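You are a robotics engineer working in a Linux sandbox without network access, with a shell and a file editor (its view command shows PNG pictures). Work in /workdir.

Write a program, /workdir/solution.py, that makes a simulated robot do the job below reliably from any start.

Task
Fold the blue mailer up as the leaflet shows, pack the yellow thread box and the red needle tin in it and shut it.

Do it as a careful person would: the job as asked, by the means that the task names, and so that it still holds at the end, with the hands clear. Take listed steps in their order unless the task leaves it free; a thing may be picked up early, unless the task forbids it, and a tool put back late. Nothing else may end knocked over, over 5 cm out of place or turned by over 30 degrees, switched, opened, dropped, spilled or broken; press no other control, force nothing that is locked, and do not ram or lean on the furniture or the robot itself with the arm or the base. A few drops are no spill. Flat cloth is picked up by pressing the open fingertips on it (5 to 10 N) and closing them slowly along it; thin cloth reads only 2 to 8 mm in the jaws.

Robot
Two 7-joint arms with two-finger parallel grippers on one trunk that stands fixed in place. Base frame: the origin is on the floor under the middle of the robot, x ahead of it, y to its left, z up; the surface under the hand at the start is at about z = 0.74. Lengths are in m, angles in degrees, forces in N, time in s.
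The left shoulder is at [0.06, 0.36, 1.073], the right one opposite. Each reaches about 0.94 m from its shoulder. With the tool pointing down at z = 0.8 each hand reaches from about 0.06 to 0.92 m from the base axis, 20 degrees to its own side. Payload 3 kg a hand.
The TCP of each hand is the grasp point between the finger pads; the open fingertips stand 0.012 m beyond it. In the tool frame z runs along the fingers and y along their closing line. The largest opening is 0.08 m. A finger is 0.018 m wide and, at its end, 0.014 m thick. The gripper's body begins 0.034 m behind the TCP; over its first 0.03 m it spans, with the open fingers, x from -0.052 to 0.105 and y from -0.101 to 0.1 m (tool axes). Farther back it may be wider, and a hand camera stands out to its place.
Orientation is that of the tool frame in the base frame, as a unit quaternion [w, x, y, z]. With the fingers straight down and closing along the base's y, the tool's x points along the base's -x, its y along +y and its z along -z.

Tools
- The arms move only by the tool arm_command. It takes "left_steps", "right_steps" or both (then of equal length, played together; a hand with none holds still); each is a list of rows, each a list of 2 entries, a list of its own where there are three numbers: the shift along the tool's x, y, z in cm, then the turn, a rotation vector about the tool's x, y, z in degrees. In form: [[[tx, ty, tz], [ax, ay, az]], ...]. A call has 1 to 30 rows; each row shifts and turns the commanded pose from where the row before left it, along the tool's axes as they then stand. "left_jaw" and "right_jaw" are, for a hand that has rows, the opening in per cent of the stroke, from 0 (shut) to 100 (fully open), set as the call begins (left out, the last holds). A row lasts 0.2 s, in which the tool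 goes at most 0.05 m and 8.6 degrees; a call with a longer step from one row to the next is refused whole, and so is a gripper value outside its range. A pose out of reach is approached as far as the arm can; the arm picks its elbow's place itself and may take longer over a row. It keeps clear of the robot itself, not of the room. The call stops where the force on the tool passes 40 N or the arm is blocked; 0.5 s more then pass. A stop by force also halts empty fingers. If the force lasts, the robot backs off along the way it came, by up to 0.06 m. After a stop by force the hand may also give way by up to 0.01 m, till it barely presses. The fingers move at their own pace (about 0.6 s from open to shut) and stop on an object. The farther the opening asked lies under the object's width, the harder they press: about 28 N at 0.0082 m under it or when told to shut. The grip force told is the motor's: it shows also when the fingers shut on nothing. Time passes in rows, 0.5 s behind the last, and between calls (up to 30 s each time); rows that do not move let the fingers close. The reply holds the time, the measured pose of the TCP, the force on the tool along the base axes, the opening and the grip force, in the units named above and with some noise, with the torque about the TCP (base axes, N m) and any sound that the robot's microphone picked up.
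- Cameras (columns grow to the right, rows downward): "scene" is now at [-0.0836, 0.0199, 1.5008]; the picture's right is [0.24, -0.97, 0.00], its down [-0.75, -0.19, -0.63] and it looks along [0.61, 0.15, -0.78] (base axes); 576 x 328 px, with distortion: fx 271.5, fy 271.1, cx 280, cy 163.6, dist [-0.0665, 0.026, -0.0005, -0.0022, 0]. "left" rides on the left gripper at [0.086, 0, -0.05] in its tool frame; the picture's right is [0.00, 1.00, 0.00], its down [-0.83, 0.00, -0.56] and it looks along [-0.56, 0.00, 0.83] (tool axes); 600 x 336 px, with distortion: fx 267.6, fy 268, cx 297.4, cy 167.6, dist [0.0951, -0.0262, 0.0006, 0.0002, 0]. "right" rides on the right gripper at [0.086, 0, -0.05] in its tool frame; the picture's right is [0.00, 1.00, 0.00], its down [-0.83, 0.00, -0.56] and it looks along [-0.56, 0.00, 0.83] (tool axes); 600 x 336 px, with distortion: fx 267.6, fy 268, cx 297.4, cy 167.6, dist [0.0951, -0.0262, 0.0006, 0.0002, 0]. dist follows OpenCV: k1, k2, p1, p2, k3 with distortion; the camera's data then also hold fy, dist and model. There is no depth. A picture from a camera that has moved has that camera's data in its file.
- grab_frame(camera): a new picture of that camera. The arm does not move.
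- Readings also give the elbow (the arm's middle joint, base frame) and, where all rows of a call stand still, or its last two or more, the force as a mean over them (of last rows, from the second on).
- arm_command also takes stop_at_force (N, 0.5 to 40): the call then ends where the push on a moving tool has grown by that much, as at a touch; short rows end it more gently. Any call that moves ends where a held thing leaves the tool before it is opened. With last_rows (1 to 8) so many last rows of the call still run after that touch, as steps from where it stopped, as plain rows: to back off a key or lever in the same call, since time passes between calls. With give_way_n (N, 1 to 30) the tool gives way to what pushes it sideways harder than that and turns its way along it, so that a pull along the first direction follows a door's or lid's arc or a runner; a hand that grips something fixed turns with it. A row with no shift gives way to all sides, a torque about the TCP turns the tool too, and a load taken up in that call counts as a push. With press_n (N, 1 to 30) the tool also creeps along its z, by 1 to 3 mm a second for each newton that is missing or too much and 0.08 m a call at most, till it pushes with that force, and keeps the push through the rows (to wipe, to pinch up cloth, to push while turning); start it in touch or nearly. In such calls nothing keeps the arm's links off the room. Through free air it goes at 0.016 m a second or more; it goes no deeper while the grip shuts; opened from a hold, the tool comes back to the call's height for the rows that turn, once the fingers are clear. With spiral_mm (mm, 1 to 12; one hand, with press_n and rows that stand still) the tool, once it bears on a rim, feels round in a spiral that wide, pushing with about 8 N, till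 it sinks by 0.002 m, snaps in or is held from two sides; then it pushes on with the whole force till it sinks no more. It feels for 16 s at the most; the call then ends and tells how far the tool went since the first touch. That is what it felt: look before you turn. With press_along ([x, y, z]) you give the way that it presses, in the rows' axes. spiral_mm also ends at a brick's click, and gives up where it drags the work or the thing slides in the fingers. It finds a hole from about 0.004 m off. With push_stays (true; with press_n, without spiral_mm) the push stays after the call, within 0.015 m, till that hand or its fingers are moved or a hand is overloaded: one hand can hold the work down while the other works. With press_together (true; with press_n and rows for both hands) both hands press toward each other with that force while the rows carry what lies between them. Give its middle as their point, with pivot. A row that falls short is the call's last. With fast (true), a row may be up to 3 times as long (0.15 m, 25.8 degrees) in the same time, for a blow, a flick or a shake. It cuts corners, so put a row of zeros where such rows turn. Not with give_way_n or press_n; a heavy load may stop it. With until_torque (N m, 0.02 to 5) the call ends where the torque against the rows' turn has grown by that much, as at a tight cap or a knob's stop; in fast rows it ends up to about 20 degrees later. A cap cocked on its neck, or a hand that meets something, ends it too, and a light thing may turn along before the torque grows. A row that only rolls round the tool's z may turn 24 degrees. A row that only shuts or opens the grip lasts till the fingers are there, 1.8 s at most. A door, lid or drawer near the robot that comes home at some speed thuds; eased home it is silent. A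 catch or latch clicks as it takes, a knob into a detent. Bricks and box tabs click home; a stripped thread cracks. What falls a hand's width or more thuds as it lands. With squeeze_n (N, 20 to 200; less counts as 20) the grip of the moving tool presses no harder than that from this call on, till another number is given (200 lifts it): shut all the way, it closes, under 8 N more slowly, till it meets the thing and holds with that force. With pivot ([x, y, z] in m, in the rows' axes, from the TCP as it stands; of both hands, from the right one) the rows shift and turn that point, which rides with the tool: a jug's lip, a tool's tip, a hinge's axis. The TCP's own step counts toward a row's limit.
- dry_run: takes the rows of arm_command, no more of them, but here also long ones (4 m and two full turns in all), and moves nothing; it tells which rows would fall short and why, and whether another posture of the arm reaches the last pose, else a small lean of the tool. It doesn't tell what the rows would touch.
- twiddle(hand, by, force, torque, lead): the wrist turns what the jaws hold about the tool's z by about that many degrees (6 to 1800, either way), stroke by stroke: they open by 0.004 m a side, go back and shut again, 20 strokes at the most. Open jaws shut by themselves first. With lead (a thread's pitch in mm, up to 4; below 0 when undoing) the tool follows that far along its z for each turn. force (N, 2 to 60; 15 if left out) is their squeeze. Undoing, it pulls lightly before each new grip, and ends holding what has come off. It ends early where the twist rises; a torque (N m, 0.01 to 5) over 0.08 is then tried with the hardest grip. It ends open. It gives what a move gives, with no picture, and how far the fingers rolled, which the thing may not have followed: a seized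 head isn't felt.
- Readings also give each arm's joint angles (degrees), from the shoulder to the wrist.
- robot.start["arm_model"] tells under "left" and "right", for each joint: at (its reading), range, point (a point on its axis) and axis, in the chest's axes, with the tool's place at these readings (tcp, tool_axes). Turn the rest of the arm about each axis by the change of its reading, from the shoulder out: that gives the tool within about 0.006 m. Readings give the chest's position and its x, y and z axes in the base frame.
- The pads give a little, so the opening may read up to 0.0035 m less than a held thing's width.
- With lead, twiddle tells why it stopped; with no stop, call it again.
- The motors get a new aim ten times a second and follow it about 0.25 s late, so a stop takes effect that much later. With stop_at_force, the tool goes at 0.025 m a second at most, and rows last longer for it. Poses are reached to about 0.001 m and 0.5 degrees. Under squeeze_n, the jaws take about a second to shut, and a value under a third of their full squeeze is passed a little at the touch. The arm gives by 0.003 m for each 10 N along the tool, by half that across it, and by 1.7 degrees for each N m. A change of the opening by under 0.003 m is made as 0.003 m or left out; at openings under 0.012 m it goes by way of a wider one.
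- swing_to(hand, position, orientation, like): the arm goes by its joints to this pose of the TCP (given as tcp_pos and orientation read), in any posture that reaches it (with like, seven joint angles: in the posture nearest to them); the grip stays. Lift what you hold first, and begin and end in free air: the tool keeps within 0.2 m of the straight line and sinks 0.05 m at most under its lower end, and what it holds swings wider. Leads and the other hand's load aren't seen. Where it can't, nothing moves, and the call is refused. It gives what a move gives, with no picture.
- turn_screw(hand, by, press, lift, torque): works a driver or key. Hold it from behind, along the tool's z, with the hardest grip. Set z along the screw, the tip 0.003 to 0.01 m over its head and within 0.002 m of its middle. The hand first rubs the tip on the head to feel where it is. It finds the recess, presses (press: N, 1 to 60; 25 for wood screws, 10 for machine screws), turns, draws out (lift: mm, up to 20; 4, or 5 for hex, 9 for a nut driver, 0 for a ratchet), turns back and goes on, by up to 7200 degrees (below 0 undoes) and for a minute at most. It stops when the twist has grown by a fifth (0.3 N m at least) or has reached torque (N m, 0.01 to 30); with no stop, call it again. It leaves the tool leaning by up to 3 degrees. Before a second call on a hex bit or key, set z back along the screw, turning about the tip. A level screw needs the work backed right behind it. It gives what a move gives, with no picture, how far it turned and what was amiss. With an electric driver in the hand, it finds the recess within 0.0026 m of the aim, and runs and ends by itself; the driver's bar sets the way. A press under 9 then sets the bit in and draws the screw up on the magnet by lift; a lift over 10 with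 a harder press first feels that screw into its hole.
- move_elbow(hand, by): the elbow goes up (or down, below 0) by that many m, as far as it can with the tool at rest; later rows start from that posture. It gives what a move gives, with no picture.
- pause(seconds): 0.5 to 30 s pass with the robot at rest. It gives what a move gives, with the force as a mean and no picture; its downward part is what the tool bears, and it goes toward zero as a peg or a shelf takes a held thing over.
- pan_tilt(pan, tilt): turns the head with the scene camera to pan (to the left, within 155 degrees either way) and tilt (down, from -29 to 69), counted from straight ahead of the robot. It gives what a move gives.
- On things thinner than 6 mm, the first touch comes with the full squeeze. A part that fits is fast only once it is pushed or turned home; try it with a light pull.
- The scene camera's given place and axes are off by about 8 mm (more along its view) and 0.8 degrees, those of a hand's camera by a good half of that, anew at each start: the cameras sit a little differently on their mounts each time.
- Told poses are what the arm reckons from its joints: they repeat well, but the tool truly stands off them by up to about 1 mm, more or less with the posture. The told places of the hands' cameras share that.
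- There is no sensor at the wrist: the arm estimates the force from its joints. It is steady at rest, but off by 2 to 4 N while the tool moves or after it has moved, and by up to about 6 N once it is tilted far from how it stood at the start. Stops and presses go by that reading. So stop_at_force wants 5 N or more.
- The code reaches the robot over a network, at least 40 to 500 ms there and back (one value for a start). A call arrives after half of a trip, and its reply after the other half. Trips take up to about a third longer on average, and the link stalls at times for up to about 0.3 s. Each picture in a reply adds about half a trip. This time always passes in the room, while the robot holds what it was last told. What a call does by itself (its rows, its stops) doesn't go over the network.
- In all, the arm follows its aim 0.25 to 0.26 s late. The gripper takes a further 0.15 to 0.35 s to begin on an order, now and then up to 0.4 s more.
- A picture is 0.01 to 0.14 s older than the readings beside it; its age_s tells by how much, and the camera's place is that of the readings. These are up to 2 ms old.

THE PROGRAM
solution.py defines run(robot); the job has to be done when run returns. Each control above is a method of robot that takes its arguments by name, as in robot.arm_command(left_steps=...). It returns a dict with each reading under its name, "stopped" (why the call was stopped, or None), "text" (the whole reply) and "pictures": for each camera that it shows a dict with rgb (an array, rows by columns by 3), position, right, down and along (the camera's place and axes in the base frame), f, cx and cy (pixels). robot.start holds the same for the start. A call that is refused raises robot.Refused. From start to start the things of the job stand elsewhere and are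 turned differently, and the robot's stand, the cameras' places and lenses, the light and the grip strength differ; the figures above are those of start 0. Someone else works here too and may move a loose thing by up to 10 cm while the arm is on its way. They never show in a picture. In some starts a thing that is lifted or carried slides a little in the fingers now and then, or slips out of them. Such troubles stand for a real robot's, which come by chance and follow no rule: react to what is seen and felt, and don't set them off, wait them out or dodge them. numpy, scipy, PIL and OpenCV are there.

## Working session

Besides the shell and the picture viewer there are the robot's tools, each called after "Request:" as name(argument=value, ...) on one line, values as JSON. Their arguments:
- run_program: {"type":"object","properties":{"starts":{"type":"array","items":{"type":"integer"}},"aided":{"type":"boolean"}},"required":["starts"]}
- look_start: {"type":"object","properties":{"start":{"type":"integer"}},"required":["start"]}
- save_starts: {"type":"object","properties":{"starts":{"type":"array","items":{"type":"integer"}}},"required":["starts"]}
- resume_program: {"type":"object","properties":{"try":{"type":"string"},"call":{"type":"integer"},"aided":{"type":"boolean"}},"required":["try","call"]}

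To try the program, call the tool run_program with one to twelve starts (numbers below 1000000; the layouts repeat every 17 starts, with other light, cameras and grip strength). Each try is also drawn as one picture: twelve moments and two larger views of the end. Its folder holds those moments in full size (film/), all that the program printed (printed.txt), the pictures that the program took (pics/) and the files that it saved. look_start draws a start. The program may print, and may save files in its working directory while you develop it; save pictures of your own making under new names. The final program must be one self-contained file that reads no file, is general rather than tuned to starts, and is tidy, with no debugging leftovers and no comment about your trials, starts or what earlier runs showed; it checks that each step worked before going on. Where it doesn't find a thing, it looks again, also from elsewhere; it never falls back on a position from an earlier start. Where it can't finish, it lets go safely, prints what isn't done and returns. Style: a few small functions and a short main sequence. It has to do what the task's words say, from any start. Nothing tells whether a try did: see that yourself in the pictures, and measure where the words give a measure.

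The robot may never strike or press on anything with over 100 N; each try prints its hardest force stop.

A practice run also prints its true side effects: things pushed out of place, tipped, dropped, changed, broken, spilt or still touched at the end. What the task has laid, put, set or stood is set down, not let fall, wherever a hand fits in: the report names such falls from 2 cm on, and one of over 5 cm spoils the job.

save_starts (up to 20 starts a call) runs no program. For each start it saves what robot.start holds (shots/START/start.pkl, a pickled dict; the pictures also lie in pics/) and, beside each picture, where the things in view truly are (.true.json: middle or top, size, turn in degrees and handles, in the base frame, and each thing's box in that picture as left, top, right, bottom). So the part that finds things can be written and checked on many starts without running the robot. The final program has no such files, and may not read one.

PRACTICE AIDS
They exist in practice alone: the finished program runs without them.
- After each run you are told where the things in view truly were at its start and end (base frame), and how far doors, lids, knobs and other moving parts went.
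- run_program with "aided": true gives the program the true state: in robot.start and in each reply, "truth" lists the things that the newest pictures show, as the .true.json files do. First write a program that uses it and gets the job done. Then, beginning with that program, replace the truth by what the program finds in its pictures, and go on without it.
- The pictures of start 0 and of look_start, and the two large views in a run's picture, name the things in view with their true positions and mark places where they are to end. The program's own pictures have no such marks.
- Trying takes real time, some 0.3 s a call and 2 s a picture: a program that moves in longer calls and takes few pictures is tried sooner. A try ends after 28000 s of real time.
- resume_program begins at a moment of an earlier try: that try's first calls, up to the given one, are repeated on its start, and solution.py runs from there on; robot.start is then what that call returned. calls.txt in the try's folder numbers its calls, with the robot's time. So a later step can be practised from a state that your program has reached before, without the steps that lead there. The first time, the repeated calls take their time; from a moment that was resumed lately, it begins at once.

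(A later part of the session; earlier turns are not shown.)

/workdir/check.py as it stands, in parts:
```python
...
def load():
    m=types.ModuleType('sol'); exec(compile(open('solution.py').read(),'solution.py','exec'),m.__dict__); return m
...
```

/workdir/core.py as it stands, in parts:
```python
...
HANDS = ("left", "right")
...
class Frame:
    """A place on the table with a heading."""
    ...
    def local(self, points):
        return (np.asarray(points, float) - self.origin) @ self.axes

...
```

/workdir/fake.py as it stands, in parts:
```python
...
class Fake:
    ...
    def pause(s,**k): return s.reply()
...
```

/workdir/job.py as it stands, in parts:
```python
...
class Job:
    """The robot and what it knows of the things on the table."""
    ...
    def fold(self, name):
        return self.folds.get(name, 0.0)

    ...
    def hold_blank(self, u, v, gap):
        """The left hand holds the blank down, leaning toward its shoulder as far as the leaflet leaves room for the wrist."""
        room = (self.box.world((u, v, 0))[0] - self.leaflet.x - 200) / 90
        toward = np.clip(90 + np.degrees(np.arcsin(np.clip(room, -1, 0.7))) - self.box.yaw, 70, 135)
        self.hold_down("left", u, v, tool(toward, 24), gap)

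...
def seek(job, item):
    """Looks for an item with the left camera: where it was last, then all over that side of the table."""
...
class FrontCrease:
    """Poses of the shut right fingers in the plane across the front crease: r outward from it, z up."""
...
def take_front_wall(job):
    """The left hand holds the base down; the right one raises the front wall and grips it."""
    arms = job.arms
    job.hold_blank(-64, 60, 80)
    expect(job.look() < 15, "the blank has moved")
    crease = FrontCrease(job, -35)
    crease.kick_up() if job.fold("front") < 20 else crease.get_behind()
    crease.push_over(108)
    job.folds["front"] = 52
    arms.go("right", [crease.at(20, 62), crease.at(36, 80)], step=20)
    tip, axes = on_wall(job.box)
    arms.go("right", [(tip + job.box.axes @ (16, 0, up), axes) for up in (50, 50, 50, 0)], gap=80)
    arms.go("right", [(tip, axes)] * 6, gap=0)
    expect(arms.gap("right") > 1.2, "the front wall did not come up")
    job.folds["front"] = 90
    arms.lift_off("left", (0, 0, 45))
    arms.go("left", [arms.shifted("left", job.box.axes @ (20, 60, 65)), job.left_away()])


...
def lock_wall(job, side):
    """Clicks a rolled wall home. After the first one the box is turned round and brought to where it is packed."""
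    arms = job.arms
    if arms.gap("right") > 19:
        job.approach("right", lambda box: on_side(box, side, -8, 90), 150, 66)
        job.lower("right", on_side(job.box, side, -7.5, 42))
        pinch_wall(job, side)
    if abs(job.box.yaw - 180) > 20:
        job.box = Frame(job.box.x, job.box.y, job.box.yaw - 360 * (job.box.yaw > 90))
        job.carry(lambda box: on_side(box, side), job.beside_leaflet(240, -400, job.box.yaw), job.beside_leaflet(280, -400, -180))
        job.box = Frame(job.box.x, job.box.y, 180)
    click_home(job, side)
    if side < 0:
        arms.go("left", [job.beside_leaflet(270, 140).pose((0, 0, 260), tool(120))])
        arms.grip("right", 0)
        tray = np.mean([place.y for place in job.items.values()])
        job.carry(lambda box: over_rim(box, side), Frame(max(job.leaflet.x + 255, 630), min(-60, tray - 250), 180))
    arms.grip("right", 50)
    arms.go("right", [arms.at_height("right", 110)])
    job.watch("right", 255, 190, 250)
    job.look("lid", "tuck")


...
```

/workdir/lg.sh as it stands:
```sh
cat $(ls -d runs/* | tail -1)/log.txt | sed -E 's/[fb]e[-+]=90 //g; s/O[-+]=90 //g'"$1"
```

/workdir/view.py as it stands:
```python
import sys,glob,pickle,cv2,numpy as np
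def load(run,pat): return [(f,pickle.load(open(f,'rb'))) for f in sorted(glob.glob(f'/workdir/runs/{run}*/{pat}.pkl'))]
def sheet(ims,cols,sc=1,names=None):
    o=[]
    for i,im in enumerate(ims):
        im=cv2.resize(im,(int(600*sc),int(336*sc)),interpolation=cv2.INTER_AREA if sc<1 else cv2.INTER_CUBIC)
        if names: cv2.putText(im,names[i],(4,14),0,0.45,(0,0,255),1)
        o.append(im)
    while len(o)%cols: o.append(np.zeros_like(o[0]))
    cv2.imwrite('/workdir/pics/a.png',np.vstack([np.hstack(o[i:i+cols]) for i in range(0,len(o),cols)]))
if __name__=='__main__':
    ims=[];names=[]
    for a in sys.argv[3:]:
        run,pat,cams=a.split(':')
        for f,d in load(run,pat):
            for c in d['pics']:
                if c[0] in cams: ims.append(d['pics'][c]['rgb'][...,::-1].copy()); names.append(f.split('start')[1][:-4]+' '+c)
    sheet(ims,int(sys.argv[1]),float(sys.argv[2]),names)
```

```bash
cd /workdir; python - <<'E'
s=open('job.py').read()
s=s.replace("job.hold_blank(-64, 60, 80)","job.hold_blank(-64, 66, 80)").replace("FrontCrease(job, -35)","FrontCrease(job, -28)")
s=s.replace("Frame(max(job.leaflet.x + 255, 630)","Frame(max(job.leaflet.x + 265, 630)")
open('job.py','w').write(s)
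E
cat > devlog.py <<'E'


# ---- dev logging
import pickle, time, traceback
np.set_printoptions(precision=1,suppress=True,linewidth=220)
LOG=open('log.txt','w'); JLOG=open('joints.txt','w')
def log(*a): print(*a,file=LOG,flush=True)
SHORT={'front wall':'F','back wall':'B','lid':'Lid','tuck flap':'Tuck','left front ear':'fe-','right front ear':'fe+','left back ear':'be-','right back ear':'be+','left outer wall':'O-','left wall top':'T-','left inner wall':'I-','right outer wall':'O+','right wall top':'T+','right inner wall':'I+','left lid wing':'W-','right lid wing':'W+'}
class Spy:
    def __init__(s,robot):
        s.r=robot; s.start=robot.start; s.Refused=robot.Refused; s.n=0; s.job=None; s.things={}; s.pics={}; s.cpu=time.process_time()
        if 'left_tcp_pos' not in s.start: s.start=robot.pause(seconds=0.5); s.n+=1
    def __getattr__(s,name):
        def call(**k):
            r=getattr(s.r,name)(**k); s.n+=1
            if name=='grab_frame':
                s.things.update({t['name']:t for t in r.get('truth',[])}); s.pics[k['camera']]=r['pictures'][k['camera']]
            elif name in ('arm_command','swing_to','move_elbow'):
                o=f'{s.n:3d} {r["time_s"]:4.0f}s'+('' if name=='arm_command' else ' '+name); fr=s.job.box or Frame(0,0)
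                for h in HANDS:
                    if h+'_steps' in k or k.get('hand')==h or np.linalg.norm(r[h+'_wrist_force'])>6:
                        w,x,y,z=r[h+'_orientation']; A=Rotation.from_quat([x,y,z,w]).as_matrix()
                        tip=fr.local(1000*np.array(r[h+'_tcp_pos'])+12*A[:,2]); f=np.array(r[h+'_wrist_force'])@fr.axes
                        o+=f" {h[0].upper()} {tip[0]:.1f},{tip[1]:.1f},{tip[2]:.1f} f{f[0]:.0f},{f[1]:.0f},{f[2]:.0f} g{r[h+'_finger_gap']*1000:.1f}"
                        if name!='arm_command': o+=f" j3 {r[h+'_joint angles'][2]:.0f}"
                    JLOG.write(f"{s.n} {h} "+' '.join(map(str,r[h+'_joint angles']))+'\n'); JLOG.flush()
                ex=[l[:150] for l in r['text'].split('\n') if l.split(':')[0] not in r and 'joints allow' not in l and l.strip() and not l.startswith('truth')]
                log(o,*ex,r.get('heard') or '',('STOP '+r['stopped'].replace('the force on the tool ','').replace('(the readings are from after the stop)','').split('; the commanded')[0][11:]) if r['stopped'] else '')
            return r
        return call
def truth_line(spy,box):
    T=spy.things; m=T.get('blue mailer'); o=''
    if m and box: o=f"true {box.local(np.array(m['centre'])*1000)} dyaw {(m['yaw']-90-box.yaw+180)%360-180:.1f} "
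    ang={SHORT[k[12:]]:t['now'] for k,t in T.items() if 'now' in t and k[12:] in SHORT}
    return o+' '.join(f'{k}={ang[k]:.0f}' for k in SHORT.values() if k in ang and abs(ang[k])>1.5)
def nice(name): return name if isinstance(name,str) else name[0]+'%+d'%name[1]
_look=Job.look; _share=share_on_edge; SH=[0]
def share_on_edge(*a): SH[0]=_share(*a); return SH[0]
def look(job,*creases,**k):
    spy=job.robot; spy.things={}; before=(job.box.x,job.box.y,job.box.yaw),dict(job.folds); t=time.process_time(); moved=None
    try:
        moved=_look(job,*creases,**k); return moved
    finally:
        pickle.dump(dict(pics=spy.pics,things=spy.things,before=before,creases=creases,k=k,mounts=job.mounts),open(f'v{spy.n:03d}_look.pkl','wb'))
        log(f'{spy.n:3d} LOOK ({job.box.x:.0f},{job.box.y:.0f},{job.box.yaw:.0f}) moved {moved and round(moved,1)} share {SH[0]:.2f} cpu {time.process_time()-t:.1f}',*(f'{nice(c)}={job.fold(c):.0f}' for c in creases),'|',truth_line(spy,job.box))
Job.look=look
_find_item=find_item; SPY=[None]
def find_item(view,item,near,*a,**k):
    p=_find_item(view,item,near,*a,**k); spy=SPY[0]; t=spy.things.get('yellow thread box' if item.hue>0 else 'red needle tin')
    pickle.dump(dict(pics={'left':spy.pics['left']},things=spy.things,mounts=spy.job.mounts),open(f'v{spy.n:03d}_item.pkl','wb'))
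    log(f'{spy.n:3d} ITEM',item.name,p and f'({p.x:.0f},{p.y:.0f},{p.yaw:.0f})',t and p and f"true {p.local(1000*np.array(t['centre']))} dyaw {(t['yaw']-p.yaw+45)%90-45:.0f}")
    return p
def traced(fn):
    def g(job,*a,**k):
        log('==',fn.__name__,*(getattr(x,'name',x) for x in a))
        try: r=fn(job,*a,**k)
        except (Trouble,job.robot.Refused) as e: log('TROUBLE',str(e)[:160]); raise
        except Exception: log(traceback.format_exc()); raise
        if r is not None and not isinstance(r,Frame): log('  ->',r)
        if fn.__name__=='survey':
            L=job.robot.things.get('mailer leaflet'); log(f'box ({job.box.x:.0f},{job.box.y:.0f},{job.box.yaw:.0f})',truth_line(job.robot,job.box),f'leaflet ({job.leaflet.x:.0f},{job.leaflet.y:.0f})',L and L['centre'],f'share {SH[0]:.2f}')
        return r
    g.__name__=fn.__name__; return g
for _n in 'bring_near take_front_wall hold_front fold_ear raise_flap curl_flap prop_lid pinch_wall click_home pick_up hold_offset hold_rim back_up start_over let_go'.split():
    globals()[_n]=traced(globals()[_n])
STEPS=[(n,traced(s),*a) for n,s,*a in STEPS]
_init=Job.__init__
def init(job,robot): _init(job,robot); robot.job=job
Job.__init__=init
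_run=run
def run(robot):
    SPY[0]=Spy(robot); _run(SPY[0])
E
cat core.py eyes.py job.py > solution.py; python check.py 0 10 13 4 8; cat core.py eyes.py job.py devlog.py > solution.py
# offline: survey + look on recorded pictures
python - <<'E'
import view,check,numpy as np,time,dev,os,types
os.chdir('/tmp'); m=types.ModuleType('sol'); exec(compile(open('/workdir/solution.py').read(),'solution.py','exec'),m.__dict__); os.chdir('/workdir')
for run in ('066_start4','066_start12'):
    D=view.load(run,'v*'); n=int(run.split('start')[1])
    q=[('scene',D[0][1])]+[(c,D[k][1]) for k in (1,2) for c in ('scene','left','right')]
    class R(check.F2):
        def grab_frame(s,camera):
            c,d=q.pop(0); assert c==camera; return {'pictures':{c:d['pics'][c]},'truth':list(d['things'].values())}
    spy=m.SPY[0]=m.Spy(R(n)); job=m.Job(spy); os.chdir('/tmp'); t=time.time(); m.STEPS[0][1](job); print('survey',time.time()-t)
    q+=[(c,D[3][1]) for c in ('scene','left','right')]; job.look('front','back')
    d=[d for f,d in D if 'item' in f][0]; q+=[('left',d)]*2
    for it in m.ITEMS: m.seek(job,it)
    os.chdir('/workdir')
print(open('/tmp/log.txt').read())
E
```

```text
survey       Lj4=36(s10,n1)[262,-257,281]
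raise_walls/take_front_wall hands=9(s10,n2)[183,-349,56] [335,-439,44]
overfold_front hands=12(s8,n2)[229,-175,12] [265,-329,57]
roll_wall1/curl_flap Rleaf=19(s4,n2)[222,-236,87]
time 555.5999999999999
survey 3.441535711288452
survey 3.3766844272613525
== survey
  2    1s L 595.4,166.3,247.3 f0,0,20 g80.0 R 476.6,-294.1,270.0 f0,0,20 g80.0 click 
  3    5s L 583.9,-45.3,300.5 f0,0,20 g80.0 R 476.6,-294.1,270.0 f0,0,20 g80.0 click 
  7    8s L 583.9,-45.3,300.5 f0,0,20 g80.0 R 614.3,-442.5,270.0 f0,0,20 g80.0 click 
  8    9s L 642.0,-115.6,270.5 f0,0,20 g80.0 R 614.3,-442.5,270.0 f0,0,20 g80.0 click 
box (638,-314,-22) true [-0.9 -0.3  1. ] dyaw 0.5  leaflet (373,83) [0.372, 0.085, 0.873] share 1.00
 14 LOOK (638,-314,-22) moved 0.3 share 0.72 cpu 0.8 front=1 back=-0 | true [-0.6 -0.1  1. ] dyaw 0.6 
 15   12s L -198.7,433.8,220.6 f0,0,20 g80.0 R 25.5,-128.0,270.0 f0,0,20 g80.0 click 
 16 ITEM thread box (666,165,68) true [ 1.7  1.7 14. ] dyaw 0
 17   13s L -198.7,433.8,220.6 f0,0,20 g80.0 R 25.5,-128.0,270.0 f0,0,20 g80.0 click 
 18 ITEM needle tin (583,200,75) true [-4.1  3.  13. ] dyaw 0
== survey
  2    1s L 533.2,266.7,329.6 f0,0,20 g80.0 R 533.2,-204.9,269.8 f0,0,20 g80.0 click 
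  3    5s L 641.3,44.4,299.4 f0,0,20 g80.0 R 533.2,-204.9,269.8 f0,0,20 g80.0 click 
  7    8s L 641.3,44.4,299.4 f0,0,20 g80.0 R 671.0,-353.2,269.8 f0,0,20 g80.0 click 
  8    9s L 699.5,-25.9,269.3 f0,0,20 g80.0 R 671.0,-353.2,269.8 f0,0,20 g80.0 click 
box (724,-212,-18) true [-0.6  0.1  1. ] dyaw 0.5  leaflet (445,177) [0.444, 0.178, 0.873] share 0.99
 14 LOOK (724,-212,-18) moved 0.2 share 0.77 cpu 0.8 front=0 back=-0 | true [-0.6 -0.1  1. ] dyaw 0.6 
 15   12s L -179.1,435.3,219.5 f0,0,20 g80.0 R -7.5,-150.4,269.8 f0,0,20 g80.0 click 
 16 ITEM thread box (725,288,111) true [ 0.3  0.8 14. ] dyaw 1
 17   13s L -179.1,435.3,219.5 f0,0,20 g80.0 R -7.5,-150.4,269.8 f0,0,20 g80.0 click 
 18 ITEM needle tin (644,257,118) true [-5.9  4.4 13. ] dyaw 1
```

Request:
run_program(starts=[13,12,4,7,10,0], aided=true)

```text
start 13: the program ran to its end; ended at 509 s after 247 calls; force stops 0; side effects: thread box was dropped, not set down; yellow thread box was let fall 6 cm into its place; picture: runs/071_start13/film.png
truly, at the start (base frame, m): blue mailer middle [0.687, -0.242, 0.741], turned 97.0 degrees; yellow thread box middle [0.695, 0.163, 0.754], turned -163.0 degrees; blue mailer inside top [0.683, -0.243, 0.743], turned 97.0 degrees; red needle tin middle [0.665, 0.248, 0.753], turned -156.0 degrees; blue mailer lid middle [0.504, -0.266, 0.741], turned to -0.0 degrees (shut 90.0, open 0.0); blue mailer back wall middle [0.594, -0.254, 0.741], turned to -0.0 degrees (shut 90.0, open 0.0); blue mailer right lid wing middle [0.489, -0.156, 0.741], turned to 0.0 degrees (shut 90.0, open 0.0); blue mailer tuck flap middle [0.417, -0.277, 0.741], turned to -0.0 degrees (shut 90.0, open 0.0); blue mailer right back ear middle [0.58, -0.132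, 0.741], turned to 0.0 degrees (shut 90.0, open 0.0); blue mailer left lid wing middle [0.517, -0.375, 0.741], turned to 0.0 degrees (shut 90.0, open 0.0); blue mailer left back ear middle [0.612, -0.375, 0.741], turned to 0.0 degrees (shut 90.0, open 0.0); mailer leaflet middle [0.439, 0.125, 0.873], turned 91.0 degrees; blue mailer right outer wall middle [0.67, -0.113, 0.741], turned to 0.0 degrees (shut 90.0, open 0.0); blue mailer right wall top middle [0.666, -0.079, 0.741], turned to 0.0 degrees (shut 90.0, open 0.0); blue mailer left outer wall middle [0.703, -0.371, 0.741], turned to 0.0 degrees (shut 90.0, open 0.0); posting tray middle [0.68, 0.206, 0.746], turned -160.0 degrees
truly, at the end (base frame, m): blue mailer middle [0.77, -0.058, 0.741], turned -107.0 degrees; yellow thread box middle [0.755, -0.093, 0.753], turned -18.0 degrees; blue mailer inside top [0.774, -0.059, 0.743], turned -107.0 degrees; red needle tin middle [0.665, 0.248, 0.753], turned -156.0 degrees; blue mailer tuck flap middle [0.835, -0.078, 0.952], turned to 0.0 degrees (shut 90.0, open 0.0); blue mailer lid middle [0.832, -0.077, 0.864], turned to -1.5 degrees (shut 90.0, open 0.0); blue mailer right wall top middle [0.742, -0.149, 0.805], turned to 89.5 degrees (shut 90.0, open 0.0); blue mailer right lid wing middle [0.8, -0.182, 0.865], turned to 0.2 degrees (shut 90.0, open 0.0); blue mailer front wall middle [0.711, -0.04, 0.773], turned to 90.1 degrees (shut 90.0, open 0.0); blue mailer right inner wall middle [0.743, -0.145, 0.774], turned to 89.8 degrees (shut 90.0, open 0.0); blue mailer right outer wall middle [0.741, -0.152, 0.773], turned to 89.6 degrees (shut 90.0, open 0.0); blue mailer left wall top middle [0.798, 0.033, 0.805], turned to 81.7 degrees (shut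 90.0, open 0.0); blue mailer back wall middle [0.829, -0.076, 0.773], turned to 89.3 degrees (shut 90.0, open 0.0); blue mailer left lid wing middle [0.864, 0.029, 0.865], turned to -0.1 degrees (shut 90.0, open 0.0); blue mailer left inner wall middle [0.797, 0.03, 0.774], turned to 97.6 degrees (shut 90.0, open 0.0); blue mailer left outer wall middle [0.799, 0.036, 0.773], turned to 89.6 degrees (shut 90.0, open 0.0)
truly, parts that move: blue mailer lid turns from 90 (shut) to 0 (open) degrees: -0 at the start, -1.5 to 3.1 on the way, -1.5 at the end; blue mailer back wall turns from 90 (shut) to 0 (open) degrees: -0 at the start, -0 to 137.4 on the way, 89.3 at the end; blue mailer right lid wing turns from 90 (shut) to 0 (open) degrees: 0 at the start, 0 to 0.2 on the way, 0.2 at the end; blue mailer tuck flap turns from 90 (shut) to 0 (open) degrees: -0 at the start, -0 to 0.1 on the way, 0 at the end; blue mailer right back ear turns from 90 (shut) to 0 (open) degrees: 0 at the start, 0 to 140.5 on the way, 89.5 at the end; blue mailer left lid wing turns from 90 (shut) to 0 (open) degrees: 0 at the start, -0.1 to 0.1 on the way, -0.1 at the end; blue mailer left back ear turns from 90 (shut) to 0 (open) degrees: 0 at the start, -0.2 to 148.3 on the way, 89.5 at the end; blue mailer right outer wall turns from 90 (shut) to 0 (open) degrees: 0 at the start, -1.4 to 90.4 on the way, 89.6 at the end
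pack: the thread box does not go into the box.
The left hand could not get clear: stopped in row 1 (left hand): the arm was blocked (forearm on something outside); the commanded pose is now the measured one.
pack: the left hand fell short.
pack: the left hand fell short.
pack: the left hand fell short.
Not done: packing the thread box, packing the needle tin, folding in the first wing, folding in the second wing, turning the box, creasing the tuck, shutting the lid

start 12: the program ran to its end; ended at 513 s after 270 calls; force stops 0; side effects: yellow thread box was let fall 3 cm into its place; picture: runs/071_start12/film.png
truly, at the start (base frame, m): blue mailer middle [0.723, -0.212, 0.741], turned 73.0 degrees; yellow thread box middle [0.724, 0.288, 0.754], turned -68.0 degrees; blue mailer inside top [0.719, -0.211, 0.743], turned 73.0 degrees; red needle tin middle [0.643, 0.25, 0.753], turned -61.0 degrees; blue mailer left back ear middle [0.599, -0.301, 0.741], turned to 0.0 degrees (shut 90.0, open 0.0); blue mailer left lid wing middle [0.513, -0.262, 0.741], turned to 0.0 degrees (shut 90.0, open 0.0); mailer leaflet middle [0.444, 0.178, 0.873], turned 89.0 degrees; blue mailer back wall middle [0.634, -0.184, 0.741], turned to -0.0 degrees (shut 90.0, open 0.0); blue mailer left outer wall middle [0.684, -0.336, 0.741], turned to 0.0 degrees (shut 90.0, open 0.0); blue mailer lid middle [0.547, -0.157, 0.741], turned to -0.0 degrees (shut 90.0, open 0.0); blue mailer left wall top middle [0.673, -0.369, 0.741], turned to 0.0 degrees (shut 90.0, open 0.0); blue mailer left inner wall middle [0.663, -0.402, 0.741], turned to 0.0 degrees (shut 90.0, open 0.0); blue mailer tuck flap middle [0.463, -0.13, 0.741], turned to -0.0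 degrees (shut 90.0, open 0.0); blue mailer left front ear middle [0.774, -0.356, 0.741], turned to -0.0 degrees (shut 90.0, open 0.0); blue mailer right back ear middle [0.672, -0.068, 0.741], turned to 0.0 degrees (shut 90.0, open 0.0); blue mailer front wall middle [0.811, -0.24, 0.741], turned to 0.0 degrees (shut 90.0, open 0.0)
truly, at the end (base frame, m): blue mailer middle [0.763, -0.06, 0.741], turned -90.0 degrees; yellow thread box middle [0.744, -0.089, 0.783], turned 0.0 degrees; blue mailer inside top [0.767, -0.06, 0.743], turned -90.0 degrees; red needle tin middle [0.643, 0.25, 0.753], turned -61.0 degrees; blue mailer tuck flap middle [0.829, -0.06, 0.952], turned to 0.1 degrees (shut 90.0, open 0.0); blue mailer lid middle [0.827, -0.06, 0.864], turned to -0.4 degrees (shut 90.0, open 0.0); blue mailer right lid wing middle [0.827, -0.17, 0.865], turned to 0.3 degrees (shut 90.0, open 0.0); blue mailer left lid wing middle [0.827, 0.051, 0.865], turned to -0.1 degrees (shut 90.0, open 0.0); blue mailer right wall top middle [0.763, -0.155, 0.805], turned to 81.8 degrees (shut 90.0, open 0.0); blue mailer left wall top middle [0.763, 0.035, 0.805], turned to 81.3 degrees (shut 90.0, open 0.0); blue mailer front wall middle [0.702, -0.06, 0.773], turned to 89.9 degrees (shut 90.0, open 0.0); blue mailer right inner wall middle [0.763, -0.151, 0.774], turned to 97.5 degrees (shut 90.0, open 0.0); blue mailer right outer wall middle [0.763, -0.158, 0.773], turned to 89.6 degrees (shut 90.0, open 0.0); blue mailer back wall middle [0.825, -0.06, 0.773], turned to 89.2 degrees (shut 90.0, open 0.0); blue mailer left inner wall middle [0.763, 0.032, 0.775], turned to 98.0 degrees (shut 90.0, open 0.0); blue mailer left outer wall middle [0.763, 0.039, 0.773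], turned to 89.6 degrees (shut 90.0, open 0.0)
truly, parts that move: blue mailer left back ear turns from 90 (shut) to 0 (open) degrees: 0 at the start, -0.3 to 151.2 on the way, 89.5 at the end; blue mailer left lid wing turns from 90 (shut) to 0 (open) degrees: 0 at the start, -0.1 to 0.1 on the way, -0.1 at the end; blue mailer back wall turns from 90 (shut) to 0 (open) degrees: -0 at the start, -0.1 to 137.6 on the way, 89.2 at the end; blue mailer left outer wall turns from 90 (shut) to 0 (open) degrees: 0 at the start, -2.5 to 90.4 on the way, 89.6 at the end; blue mailer lid turns from 90 (shut) to 0 (open) degrees: -0 at the start, -0.8 to 3 on the way, -0.4 at the end; blue mailer left wall top turns from 90 (shut) to 0 (open) degrees: 0 at the start, 0 to 98 on the way, 81.3 at the end; blue mailer left inner wall turns from 90 (shut) to 0 (open) degrees: 0 at the start, 0 to 111.6 on the way, 98 at the end; blue mailer tuck flap turns from 90 (shut) to 0 (open) degrees: -0 at the start, -0 to 0.1 on the way, 0.1 at the end
raise_walls: the right hand fell short.
pack: stopped in row 20 (left hand): the arm was blocked (forearm on something outside); the commanded pose is now the measured one.
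pack: the left hand fell short.
pack: the left hand fell short.
pack: the left hand fell short.
Not done: packing the thread box, packing the needle tin, folding in the first wing, folding in the second wing, turning the box, creasing the tuck, shutting the lid

start 4: the program ran to its end; ended at 457 s after 227 calls; force stops 0; side effects: none; picture: runs/071_start4/film.png
truly, at the start (base frame, m): blue mailer middle [0.637, -0.314, 0.741], turned 69.0 degrees; yellow thread box middle [0.665, 0.167, 0.754], turned -112.0 degrees; blue mailer inside top [0.633, -0.313, 0.743], turned 69.0 degrees; red needle tin middle [0.579, 0.197, 0.753], turned -105.0 degrees; blue mailer left back ear middle [0.507, -0.394, 0.741], turned to 0.0 degrees (shut 90.0, open 0.0); posting tray middle [0.622, 0.182, 0.746], turned -109.0 degrees; blue mailer back wall middle [0.55, -0.28, 0.741], turned to -0.0 degrees (shut 90.0, open 0.0); blue mailer left lid wing middle [0.424, -0.349, 0.741], turned to 0.0 degrees (shut 90.0, open 0.0); blue mailer lid middle [0.465, -0.247, 0.741], turned to -0.0 degrees (shut 90.0, open 0.0); blue mailer left outer wall middle [0.589, -0.435, 0.741], turned to 0.0 degrees (shut 90.0, open 0.0); blue mailer left wall top middle [0.577, -0.468, 0.741], turned to 0.0 degrees (shut 90.0, open 0.0); mailer leaflet middle [0.372, 0.085, 0.873], turned 90.0 degrees; blue mailer left inner wall middle [0.564, -0.499, 0.741], turned to 0.0 degrees (shut 90.0, open 0.0); blue mailer tuck flap middle [0.384, -0.214, 0.741], turned to -0.0 degrees (shut 90.0, open 0.0); blue mailer left front ear middle [0.678, -0.462, 0.741], turned to -0.0 degrees (shut 90.0, open 0.0); blue mailer right back ear middle [0.597, -0.167, 0.741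], turned to 0.0 degrees (shut 90.0, open 0.0)
truly, at the end (base frame, m): blue mailer middle [0.642, -0.173, 0.741], turned 68.0 degrees; yellow thread box middle [0.665, 0.167, 0.754], turned -112.0 degrees; blue mailer inside top [0.639, -0.171, 0.743], turned 68.0 degrees; red needle tin middle [0.579, 0.197, 0.753], turned -105.0 degrees; blue mailer left inner wall middle [0.59, -0.304, 0.813], turned to 17.3 degrees (shut 90.0, open 0.0); blue mailer left lid wing middle [0.518, -0.242, 0.862], turned to -1.4 degrees (shut 90.0, open 0.0); blue mailer tuck flap middle [0.541, -0.133, 0.947], turned to 0.3 degrees (shut 90.0, open 0.0); blue mailer left wall top middle [0.587, -0.313, 0.78], turned to 56.1 degrees (shut 90.0, open 0.0); blue mailer left front ear middle [0.648, -0.289, 0.779], turned to 66.5 degrees (shut 90.0, open 0.0); blue mailer lid middle [0.559, -0.14, 0.861], turned to 0.7 degrees (shut 90.0, open 0.0); blue mailer left back ear middle [0.567, -0.249, 0.777], turned to 83.3 degrees (shut 90.0, open 0.0); blue mailer left outer wall middle [0.597, -0.289, 0.759], turned to 33.8 degrees (shut 90.0, open 0.0); blue mailer front wall middle [0.71, -0.199, 0.771], turned to 69.8 degrees (shut 90.0, open 0.0); blue mailer right lid wing middle [0.599, -0.037, 0.862], turned to 0.2 degrees (shut 90.0, open 0.0); blue mailer back wall middle [0.578, -0.147, 0.772], turned to 76.4 degrees (shut 90.0, open 0.0); blue mailer right front ear middle [0.757, -0.087, 0.769], turned to -6.3 degrees (shut 90.0, open 0.0)
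truly, parts that move: blue mailer left back ear turns from 90 (shut) to 0 (open) degrees: 0 at the start, -0.3 to 151.2 on the way, 83.3 at the end; blue mailer back wall turns from 90 (shut) to 0 (open) degrees: -0 at the start, -0 to 137.5 on the way, 76.4 at the end; blue mailer left lid wing turns from 90 (shut) to 0 (open) degrees: 0 at the start, -2 to 0.2 on the way, -1.4 at the end; blue mailer lid turns from 90 (shut) to 0 (open) degrees: -0 at the start, -0.8 to 3.9 on the way, 0.7 at the end; blue mailer left outer wall turns from 90 (shut) to 0 (open) degrees: 0 at the start, -2.3 to 90.4 on the way, 33.8 at the end; blue mailer left wall top turns from 90 (shut) to 0 (open) degrees: 0 at the start, 0 to 99.9 on the way, 56.1 at the end; blue mailer left inner wall turns from 90 (shut) to 0 (open) degrees: 0 at the start, 0 to 34.9 on the way, 17.3 at the end; blue mailer tuck flap turns from 90 (shut) to 0 (open) degrees: -0 at the start, -2.5 to 3 on the way, 0.3 at the end
roll_wall: 100.125 is not a number from 0 to 100.
roll_wall: 100.125 is not a number from 0 to 100.
roll_wall: 100.125 is not a number from 0 to 100.
roll_wall: the side wall did not roll in.
Not done: rolling in the first side wall, locking the first side wall, rolling in the second side wall, locking the second side wall, packing the thread box, packing the needle tin, folding in the first wing, folding in the second wing, turning the box, creasing the tuck, shutting the lid

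start 7: the program ran to its end; ended at 531 s after 271 calls; force stops 1, the hardest at 40 N; side effects: thread box was dropped, not set down; yellow thread box was let fall 7 cm into its place; picture: runs/071_start7/film.png
truly, at the start (base frame, m): blue mailer middle [0.628, -0.319, 0.741], turned 103.0 degrees; yellow thread box middle [0.629, 0.098, 0.754], turned -96.0 degrees; blue mailer inside top [0.624, -0.32, 0.743], turned 103.0 degrees; red needle tin middle [0.539, 0.103, 0.753], turned -89.0 degrees; mailer leaflet middle [0.322, 0.085, 0.873], turned 90.0 degrees; blue mailer right lid wing middle [0.422, -0.255, 0.741], turned to 0.0 degrees (shut 90.0, open 0.0); blue mailer lid middle [0.449, -0.362, 0.741], turned to -0.0 degrees (shut 90.0, open 0.0); blue mailer tuck flap middle [0.363, -0.382, 0.741], turned to -0.0 degrees (shut 90.0, open 0.0); blue mailer right back ear middle [0.511, -0.222, 0.741], turned to 0.0 degrees (shut 90.0, open 0.0); blue mailer back wall middle [0.537, -0.341, 0.741], turned to -0.0 degrees (shut 90.0, open 0.0); blue mailer left lid wing middle [0.473, -0.47, 0.741], turned to 0.0 degrees (shut 90.0, open 0.0); blue mailer right outer wall middle [0.598, -0.193, 0.741], turned to 0.0 degrees (shut 90.0, open 0.0); blue mailer left back ear middle [0.567, -0.46, 0.741], turned to 0.0 degrees (shut 90.0, open 0.0); blue mailer right wall top middle [0.59, -0.159, 0.741], turned to 0.0 degrees (shut 90.0, open 0.0); blue mailer right inner wall middle [0.582, -0.126, 0.741], turned to 0.0 degrees (shut 90.0, open 0.0); posting tray middle [0.584, 0.1, 0.746], turned -93.0 degrees
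truly, at the end (base frame, m): blue mailer middle [0.667, -0.15, 0.741], turned -91.0 degrees; yellow thread box middle [0.675, -0.188, 0.753], turned -2.0 degrees; blue mailer inside top [0.671, -0.15, 0.743], turned -91.0 degrees; red needle tin middle [0.539, 0.103, 0.753], turned -89.0 degrees; blue mailer tuck flap middle [0.732, -0.152, 0.952], turned to 0.0 degrees (shut 90.0, open 0.0); blue mailer lid middle [0.73, -0.151, 0.864], turned to -0.2 degrees (shut 90.0, open 0.0); blue mailer right lid wing middle [0.727, -0.262, 0.865], turned to 0.2 degrees (shut 90.0, open 0.0); blue mailer left lid wing middle [0.733, -0.041, 0.865], turned to -0.3 degrees (shut 90.0, open 0.0); blue mailer right wall top middle [0.665, -0.245, 0.805], turned to 90.0 degrees (shut 90.0, open 0.0); blue mailer left wall top middle [0.669, -0.055, 0.805], turned to 87.7 degrees (shut 90.0, open 0.0); blue mailer right inner wall middle [0.665, -0.241, 0.773], turned to 89.3 degrees (shut 90.0, open 0.0); blue mailer front wall middle [0.605, -0.148, 0.773], turned to 89.4 degrees (shut 90.0, open 0.0); blue mailer right outer wall middle [0.665, -0.248, 0.773], turned to 89.6 degrees (shut 90.0, open 0.0); blue mailer right front ear middle [0.63, -0.244, 0.772], turned to 89.5 degrees (shut 90.0, open 0.0); blue mailer back wall middle [0.729, -0.151, 0.773], turned to 89.2 degrees (shut 90.0, open 0.0); blue mailer left inner wall middle [0.669, -0.059, 0.774], turned to 91.7 degrees (shut 90.0, open 0.0)
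truly, parts that move: blue mailer right lid wing turns from 90 (shut) to 0 (open) degrees: 0 at the start, 0 to 0.2 on the way, 0.2 at the end; blue mailer lid turns from 90 (shut) to 0 (open) degrees: -0 at the start, -0.9 to 3.4 on the way, -0.2 at the end; blue mailer tuck flap turns from 90 (shut) to 0 (open) degrees: -0 at the start, -0 to 0.1 on the way, 0 at the end; blue mailer right back ear turns from 90 (shut) to 0 (open) degrees: 0 at the start, 0 to 144.5 on the way, 89.5 at the end; blue mailer back wall turns from 90 (shut) to 0 (open) degrees: -0 at the start, -0 to 137.9 on the way, 89.2 at the end; blue mailer left lid wing turns from 90 (shut) to 0 (open) degrees: 0 at the start, -0.3 to 0.2 on the way, -0.3 at the end; blue mailer right outer wall turns from 90 (shut) to 0 (open) degrees: 0 at the start, -1.8 to 90.4 on the way, 89.6 at the end; blue mailer left back ear turns from 90 (shut) to 0 (open) degrees: 0 at the start, -0.3 to 151.1 on the way, 89.5 at the end
raise_walls: stopped in row 6 (left hand): the force on the tool passed its limit at 40 N (the readings are from after the stop); the commanded pose is now the measured one.
pack: the thread box does not go into the box.
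pack: the left hand fell short.
pack: the left hand fell short.
pack: the left hand fell short.
Not done: packing the thread box, packing the needle tin, folding in the first wing, folding in the second wing, turning the box, creasing the tuck, shutting the lid

start 10: the program ran to its end; ended at 799 s after 324 calls; force stops 0; side effects: none; picture: runs/071_start10/film.png
truly, at the start (base frame, m): blue mailer middle [0.637, -0.321, 0.741], turned 105.0 degrees; yellow thread box middle [0.572, 0.151, 0.754], turned 81.0 degrees; blue mailer inside top [0.633, -0.322, 0.743], turned 105.0 degrees; red needle tin middle [0.662, 0.142, 0.753], turned 88.0 degrees; mailer leaflet middle [0.375, 0.081, 0.873], turned 87.0 degrees; posting tray middle [0.617, 0.147, 0.746], turned 84.0 degrees; blue mailer lid middle [0.458, -0.368, 0.741], turned to -0.0 degrees (shut 90.0, open 0.0); blue mailer back wall middle [0.547, -0.345, 0.741], turned to -0.0 degrees (shut 90.0, open 0.0); blue mailer tuck flap middle [0.374, -0.39, 0.741], turned to -0.0 degrees (shut 90.0, open 0.0); blue mailer left lid wing middle [0.486, -0.475, 0.741], turned to 0.0 degrees (shut 90.0, open 0.0); blue mailer right inner wall middle [0.586, -0.128, 0.741], turned to 0.0 degrees (shut 90.0, open 0.0); blue mailer right lid wing middle [0.429, -0.262, 0.741], turned to 0.0 degrees (shut 90.0, open 0.0); blue mailer left back ear middle [0.579, -0.463, 0.741], turned to 0.0 degrees (shut 90.0, open 0.0); blue mailer right back ear middle [0.517, -0.226, 0.741], turned to 0.0 degrees (shut 90.0, open 0.0); blue mailer right wall top middle [0.595, -0.162, 0.741], turned to 0.0 degrees (shut 90.0, open 0.0); blue mailer left outer wall middle [0.67, -0.447, 0.741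], turned to 0.0 degrees (shut 90.0, open 0.0)
truly, at the end (base frame, m): blue mailer right wall top middle [0.747, -0.168, 0.805], turned to 89.5 degrees (shut 90.0, open 0.0); blue mailer right front ear middle [0.746, -0.203, 0.772], turned to 89.5 degrees (shut 90.0, open 0.0); blue mailer right lid wing middle [0.739, -0.168, 0.779], turned to 89.2 degrees (shut 90.0, open 0.0); blue mailer right outer wall middle [0.75, -0.168, 0.773], turned to 89.6 degrees (shut 90.0, open 0.0); blue mailer right inner wall middle [0.743, -0.168, 0.774], turned to 89.9 degrees (shut 90.0, open 0.0); blue mailer lid middle [0.651, -0.167, 0.802], turned to 91.4 degrees (shut 90.0, open 0.0); blue mailer front wall middle [0.651, -0.23, 0.773], turned to 89.4 degrees (shut 90.0, open 0.0); blue mailer tuck flap middle [0.651, -0.227, 0.772], turned to 88.2 degrees (shut 90.0, open 0.0); blue mailer back wall middle [0.652, -0.107, 0.773], turned to 90.8 degrees (shut 90.0, open 0.0); blue mailer left wall top middle [0.556, -0.168, 0.805], turned to 84.2 degrees (shut 90.0, open 0.0); blue mailer left lid wing middle [0.564, -0.167, 0.779], turned to 89.8 degrees (shut 90.0, open 0.0); blue mailer left inner wall middle [0.56, -0.168, 0.774], turned to 95.1 degrees (shut 90.0, open 0.0); blue mailer left outer wall middle [0.553, -0.168, 0.773], turned to 89.6 degrees (shut 90.0, open 0.0); posting tray middle [0.605, 0.147, 0.746], turned 85.0 degrees; mailer leaflet middle [0.375, 0.081, 0.873], turned 87.0 degrees
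truly, parts that move: blue mailer lid turns from 90 (shut) to 0 (open) degrees: -0 at the start, -3.5 to 91.4 on the way, 91.4 at the end; blue mailer back wall turns from 90 (shut) to 0 (open) degrees: -0 at the start, -0 to 137.5 on the way, 90.8 at the end; blue mailer tuck flap turns from 90 (shut) to 0 (open) degrees: -0 at the start, -0 to 128.1 on the way, 88.2 at the end; blue mailer left lid wing turns from 90 (shut) to 0 (open) degrees: 0 at the start, -0.1 to 156.9 on the way, 89.8 at the end; blue mailer right inner wall turns from 90 (shut) to 0 (open) degrees: 0 at the start, 0 to 109.6 on the way, 89.9 at the end; blue mailer right lid wing turns from 90 (shut) to 0 (open) degrees: 0 at the start, 0 to 156.5 on the way, 89.2 at the end; blue mailer left back ear turns from 90 (shut) to 0 (open) degrees: 0 at the start, -0.2 to 150.5 on the way, 89.5 at the end; blue mailer right back ear turns from 90 (shut) to 0 (open) degrees: 0 at the start, 0 to 143.8 on the way, 89.6 at the end
seek: the left hand fell short.
The mailer is folded, packed and shut.

start 0: the program ran to its end; ended at 682 s after 310 calls; force stops 0; side effects: none; picture: runs/071_start0/film.png
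truly, at the start (base frame, m): blue mailer middle [0.584, -0.115, 0.741], turned 123.0 degrees; yellow thread box middle [0.546, 0.38, 0.754], turned 68.0 degrees; blue mailer inside top [0.581, -0.117, 0.743], turned 123.0 degrees; red needle tin middle [0.631, 0.351, 0.753], turned 75.0 degrees; mailer leaflet middle [0.344, 0.28, 0.873], turned 90.0 degrees; blue mailer left front ear middle [0.728, -0.166, 0.741], turned to -0.0 degrees (shut 90.0, open 0.0); blue mailer left outer wall middle [0.656, -0.223, 0.741], turned to 0.0 degrees (shut 90.0, open 0.0); blue mailer left wall top middle [0.675, -0.252, 0.741], turned to 0.0 degrees (shut 90.0, open 0.0); blue mailer front wall middle [0.662, -0.064, 0.741], turned to 0.0 degrees (shut 90.0, open 0.0); blue mailer left inner wall middle [0.694, -0.281, 0.741], turned to 0.0 degrees (shut 90.0, open 0.0); blue mailer left back ear middle [0.575, -0.268, 0.741], turned to 0.0 degrees (shut 90.0, open 0.0); posting tray middle [0.588, 0.366, 0.746], turned 71.0 degrees; blue mailer back wall middle [0.506, -0.166, 0.741], turned to -0.0 degrees (shut 90.0, open 0.0); blue mailer right front ear middle [0.593, 0.038, 0.741], turned to -0.0 degrees (shut 90.0, open 0.0); blue mailer right outer wall middle [0.512, -0.006, 0.741], turned to 0.0 degrees (shut 90.0, open 0.0); blue mailer left lid wing middle [0.49, -0.309, 0.741], turned to 0.0 degrees (shut 90.0, open 0.0)
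truly, at the end (base frame, m): blue mailer right wall top middle [0.719, -0.114, 0.805], turned to 86.2 degrees (shut 90.0, open 0.0); blue mailer right front ear middle [0.718, -0.148, 0.772], turned to 89.5 degrees (shut 90.0, open 0.0); blue mailer right lid wing middle [0.711, -0.113, 0.779], turned to 89.1 degrees (shut 90.0, open 0.0); blue mailer right inner wall middle [0.715, -0.114, 0.774], turned to 93.1 degrees (shut 90.0, open 0.0); blue mailer right outer wall middle [0.723, -0.114, 0.773], turned to 89.6 degrees (shut 90.0, open 0.0); blue mailer lid middle [0.624, -0.111, 0.802], turned to 91.4 degrees (shut 90.0, open 0.0); blue mailer front wall middle [0.623, -0.174, 0.773], turned to 89.4 degrees (shut 90.0, open 0.0); blue mailer tuck flap middle [0.623, -0.17, 0.772], turned to 88.1 degrees (shut 90.0, open 0.0); blue mailer back wall middle [0.626, -0.051, 0.773], turned to 90.8 degrees (shut 90.0, open 0.0); blue mailer left wall top middle [0.529, -0.109, 0.805], turned to 83.0 degrees (shut 90.0, open 0.0); blue mailer left inner wall middle [0.533, -0.11, 0.774], turned to 96.3 degrees (shut 90.0, open 0.0); blue mailer left outer wall middle [0.526, -0.109, 0.773], turned to 89.6 degrees (shut 90.0, open 0.0); posting tray middle [0.575, 0.369, 0.746], turned 71.0 degrees; mailer leaflet middle [0.344, 0.28, 0.873], turned 90.0 degrees
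truly, parts that move: blue mailer left front ear turns from 90 (shut) to 0 (open) degrees: -0 at the start, -18.2 to 145.6 on the way, 89.5 at the end; blue mailer left outer wall turns from 90 (shut) to 0 (open) degrees: 0 at the start, -2.7 to 90.4 on the way, 89.6 at the end; blue mailer left wall top turns from 90 (shut) to 0 (open) degrees: 0 at the start, 0 to 97.8 on the way, 83 at the end; blue mailer front wall turns from 90 (shut) to 0 (open) degrees: 0 at the start, -19 to 144.3 on the way, 89.4 at the end; blue mailer left inner wall turns from 90 (shut) to 0 (open) degrees: 0 at the start, 0 to 111.2 on the way, 96.3 at the end; blue mailer left back ear turns from 90 (shut) to 0 (open) degrees: 0 at the start, -0.3 to 149.6 on the way, 89.6 at the end; blue mailer back wall turns from 90 (shut) to 0 (open) degrees: -0 at the start, -0 to 137.8 on the way, 90.8 at the end; blue mailer right front ear turns from 90 (shut) to 0 (open) degrees: -0 at the start, -18.2 to 147.5 on the way, 89.5 at the end
The mailer is folded, packed and shut.
```

```bash
cd /workdir
cat runs/071_start0/log.txt | grep -E "LOOK|ITEM|==|TROUBLE|->|^box" | cut -c1-210 | sed -E 's/[fb]e[-+]=(89|90) //g; s/O[-+]=90 //g'
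```

```text
== survey
box (584,-116,33) true [0.8 1.  1. ] dyaw -0.2  leaflet (345,279) [0.344, 0.28, 0.873] share 0.99
== seek thread box
 13 ITEM thread box (546,378,67) true [ 1.6  1.  14. ] dyaw 1
== seek needle tin
 15 ITEM needle tin (630,353,74) true [-2.1 -1.7 13. ] dyaw 1
== raise_walls
== bring_near
== take_front_wall
 19 LOOK (584,-116,33) moved 0.3 share 0.89 cpu 0.5 | true [0.7 1.2 1. ] dyaw -0.3 
 25 LOOK (584,-116,33) moved 0.3 share 0.81 cpu 0.5 | true [0.6 1.3 2. ] dyaw -0.2 
 42 LOOK (745,-117,-1) moved 5.6 share 0.74 cpu 0.5 | true [-0.6  3.7  2. ] dyaw 0.6 F=89
 58 LOOK (546,-97,-2) moved 16.4 share 0.93 cpu 1.0 back=68 front=42 | true [-0.2  1.   1. ] dyaw -0.0 F=43 B=69
== overfold_front
 62 LOOK (547,-97,-2) moved 0.7 share 0.95 cpu 0.5 | true [-0.6  1.5  1. ] dyaw 0.2 F=43 B=69
 68 LOOK (546,-97,-2) moved 1.1 share 0.90 cpu 0.5 | true [-0.2  0.5  2. ] dyaw -0.0 F=43 B=69
 78 LOOK (544,-97,-3) moved 3.9 share 0.84 cpu 0.7 front=86 back=68 | true [-0.8  1.   1. ] dyaw -0.0 F=86 B=69 fe-=-6 fe+=-6
== roll_wall -1
== hold_front -1
 82 LOOK (543,-97,-3) moved 0.7 share 0.86 cpu 0.4 | true [-0.4  0.9  1. ] dyaw -0.2 F=86 B=69 fe-=-6 fe+=-6
 87 LOOK (542,-96,-3) moved 2.9 share 0.81 cpu 0.6 back=68 | true [-0.8  0.8  2. ] dyaw 0.5 F=90 B=69 fe-=-6 fe+=-6
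== fold_ear -1 1
== fold_ear -1 -1
== raise_flap -1
107 LOOK (540,-94,-4) moved 3.9 share 0.89 cpu 0.5 outer-1=46 | true [-0.6  1.   2. ] dyaw 0.4 F=89 B=71 fe-=86 fe+=-6 O-=45
== curl_flap -1
== prop_lid
== pinch_wall -1
== lock_wall -1
== click_home -1
139 LOOK (656,-61,180) moved 26.7 share 0.92 cpu 0.7 lid=1 tuck=0 | true [-0.5 -1.7  1. ] dyaw 0.2 F=88 B=88 fe+=-6 T-=82
== roll_wall 1
== hold_front 1
143 LOOK (657,-62,180) moved 1.4 share 0.75 cpu 0.4 | true [-0.5 -3.   1. ] dyaw 0.2 F=88 B=88 fe+=-6 T-=82 I-=97
150 LOOK (656,-61,180) moved 1.1 share 0.71 cpu 0.6 back=87 | true [-0.2 -1.5  2. ] dyaw 0.3 F=90 B=88 fe+=-6 T-=82 I-=97
== fold_ear 1 1
== fold_ear 1 -1
== raise_flap 1
169 LOOK (656,-61,179) moved 0.9 share 0.63 cpu 0.5 outer+1=46 | true [ 0.7 -2.1  2. ] dyaw 0.9 F=90 B=88 fe+=87 be+=85 T-=82 I-=97 O+=45
== curl_flap 1
== pinch_wall 1
== lock_wall 1
== click_home 1
193 LOOK (659,-63,178) moved 5.3 share 0.84 cpu 0.8 lid=3 tuck=1 | true [ 0.2 -1.3  1. ] dyaw 0.8 F=90 B=89 T-=82 T+=86 I+=93
== pack thread box
== pick_up thread box
195 ITEM thread box (547,378,67) true [ 1.5  1.6 14. ] dyaw 1
197 ITEM thread box (546,379,67) true [ 0.8  0.4 14. ] dyaw 1
204 LOOK (662,-61,178) moved 4.0 share 0.56 cpu 0.4 | true [3.5 0.8 1. ] dyaw 1.0 F=90 B=89 T-=82 I-=97 T+=86 I+=93
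== hold_offset thread box
  -> 0.0
211 ITEM thread box (662,-99,-2) true [-2.8  0.  13. ] dyaw 0
== pack needle tin
== pick_up needle tin
214 ITEM needle tin (631,353,74) true [-2.3 -0.5 13. ] dyaw 1
216 ITEM needle tin (632,353,75) true [-2.  1. 13.] dyaw 0
223 LOOK (661,-63,178) moved 2.9 share 0.70 cpu 0.5 | true [ 0.7 -1.   1. ] dyaw 1.3 F=90 B=89 T-=82 I-=97 T+=86 I+=93
== hold_offset needle tin
  -> -3.0
230 ITEM needle tin (663,-31,-2) true [-1.6  0.5 12. ] dyaw 0
== fold_wing 1
== hold_rim left -1
235 LOOK (661,-63,177) moved 1.3 share 0.71 cpu 0.5 | true [ 1.4 -0.7  1. ] dyaw 1.7 F=90 B=89 T-=83 I-=96 T+=86 I+=93
245 LOOK (659,-63,176) moved 4.3 share 0.62 cpu 0.7 wing+1=78 | true [ 1.5 -0.4  2. ] dyaw 0.7 F=90 B=89 T-=83 I-=97 T+=86 I+=93 W+=88
== fold_wing -1
== hold_rim right 1
251 LOOK (657,-61,177) moved 2.9 share 0.71 cpu 0.4 | true [-0.5  0.5  1. ] dyaw 0.3 F=90 B=89 T-=83 I-=96 T+=86 I+=93 W+=88
261 LOOK (656,-63,176) moved 1.8 share 0.69 cpu 0.6 wing-1=89 | true [-1.6 -2.   2. ] dyaw 0.8 F=90 B=90 T-=83 I-=96 T+=87 I+=94 W-=88 W+=88
== turn_to_close
269 LOOK (623,-108,269) moved 2.9 share 0.85 cpu 0.9 lid=6 tuck=1 | true [-0.4  0.8  1. ] dyaw 0.6 F=90 B=90 T-=83 I-=96 T+=86 I+=93 W-=88 W+=88
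== crease_tuck
273 LOOK (624,-108,269) moved 1.0 share 0.81 cpu 0.4 | true [-0.3  0.5  1. ] dyaw 1.2 F=90 B=90 T-=83 I-=96 T+=86 I+=93 W-=88 W+=88
285 LOOK (623,-110,269) moved 2.2 share 0.76 cpu 0.9 lid=12 tuck=56 | true [-2.1  0.9  1. ] dyaw 0.4 F=90 B=91 Lid=6 Tuck=60 T-=83 I-=96 T+=86 I+=93 W-=88 W+=88
== shut_lid
== back_up
289 LOOK (624,-110,268) moved 0.9 share 0.71 cpu 0.5 | true [-2.4  0.1  1. ] dyaw 0.6 F=90 B=91 Lid=6 Tuck=60 T-=83 I-=96 T+=86 I+=93 W-=88 W+=88
310 LOOK (624,-113,268) moved 1.5 share 0.83 cpu 0.6 lid=91 | true [-0.7 -0.3  1. ] dyaw 1.0 F=89 B=91 Lid=91 Tuck=88 T-=83 I-=96 T+=86 I+=93 W-=89 W+=89
```

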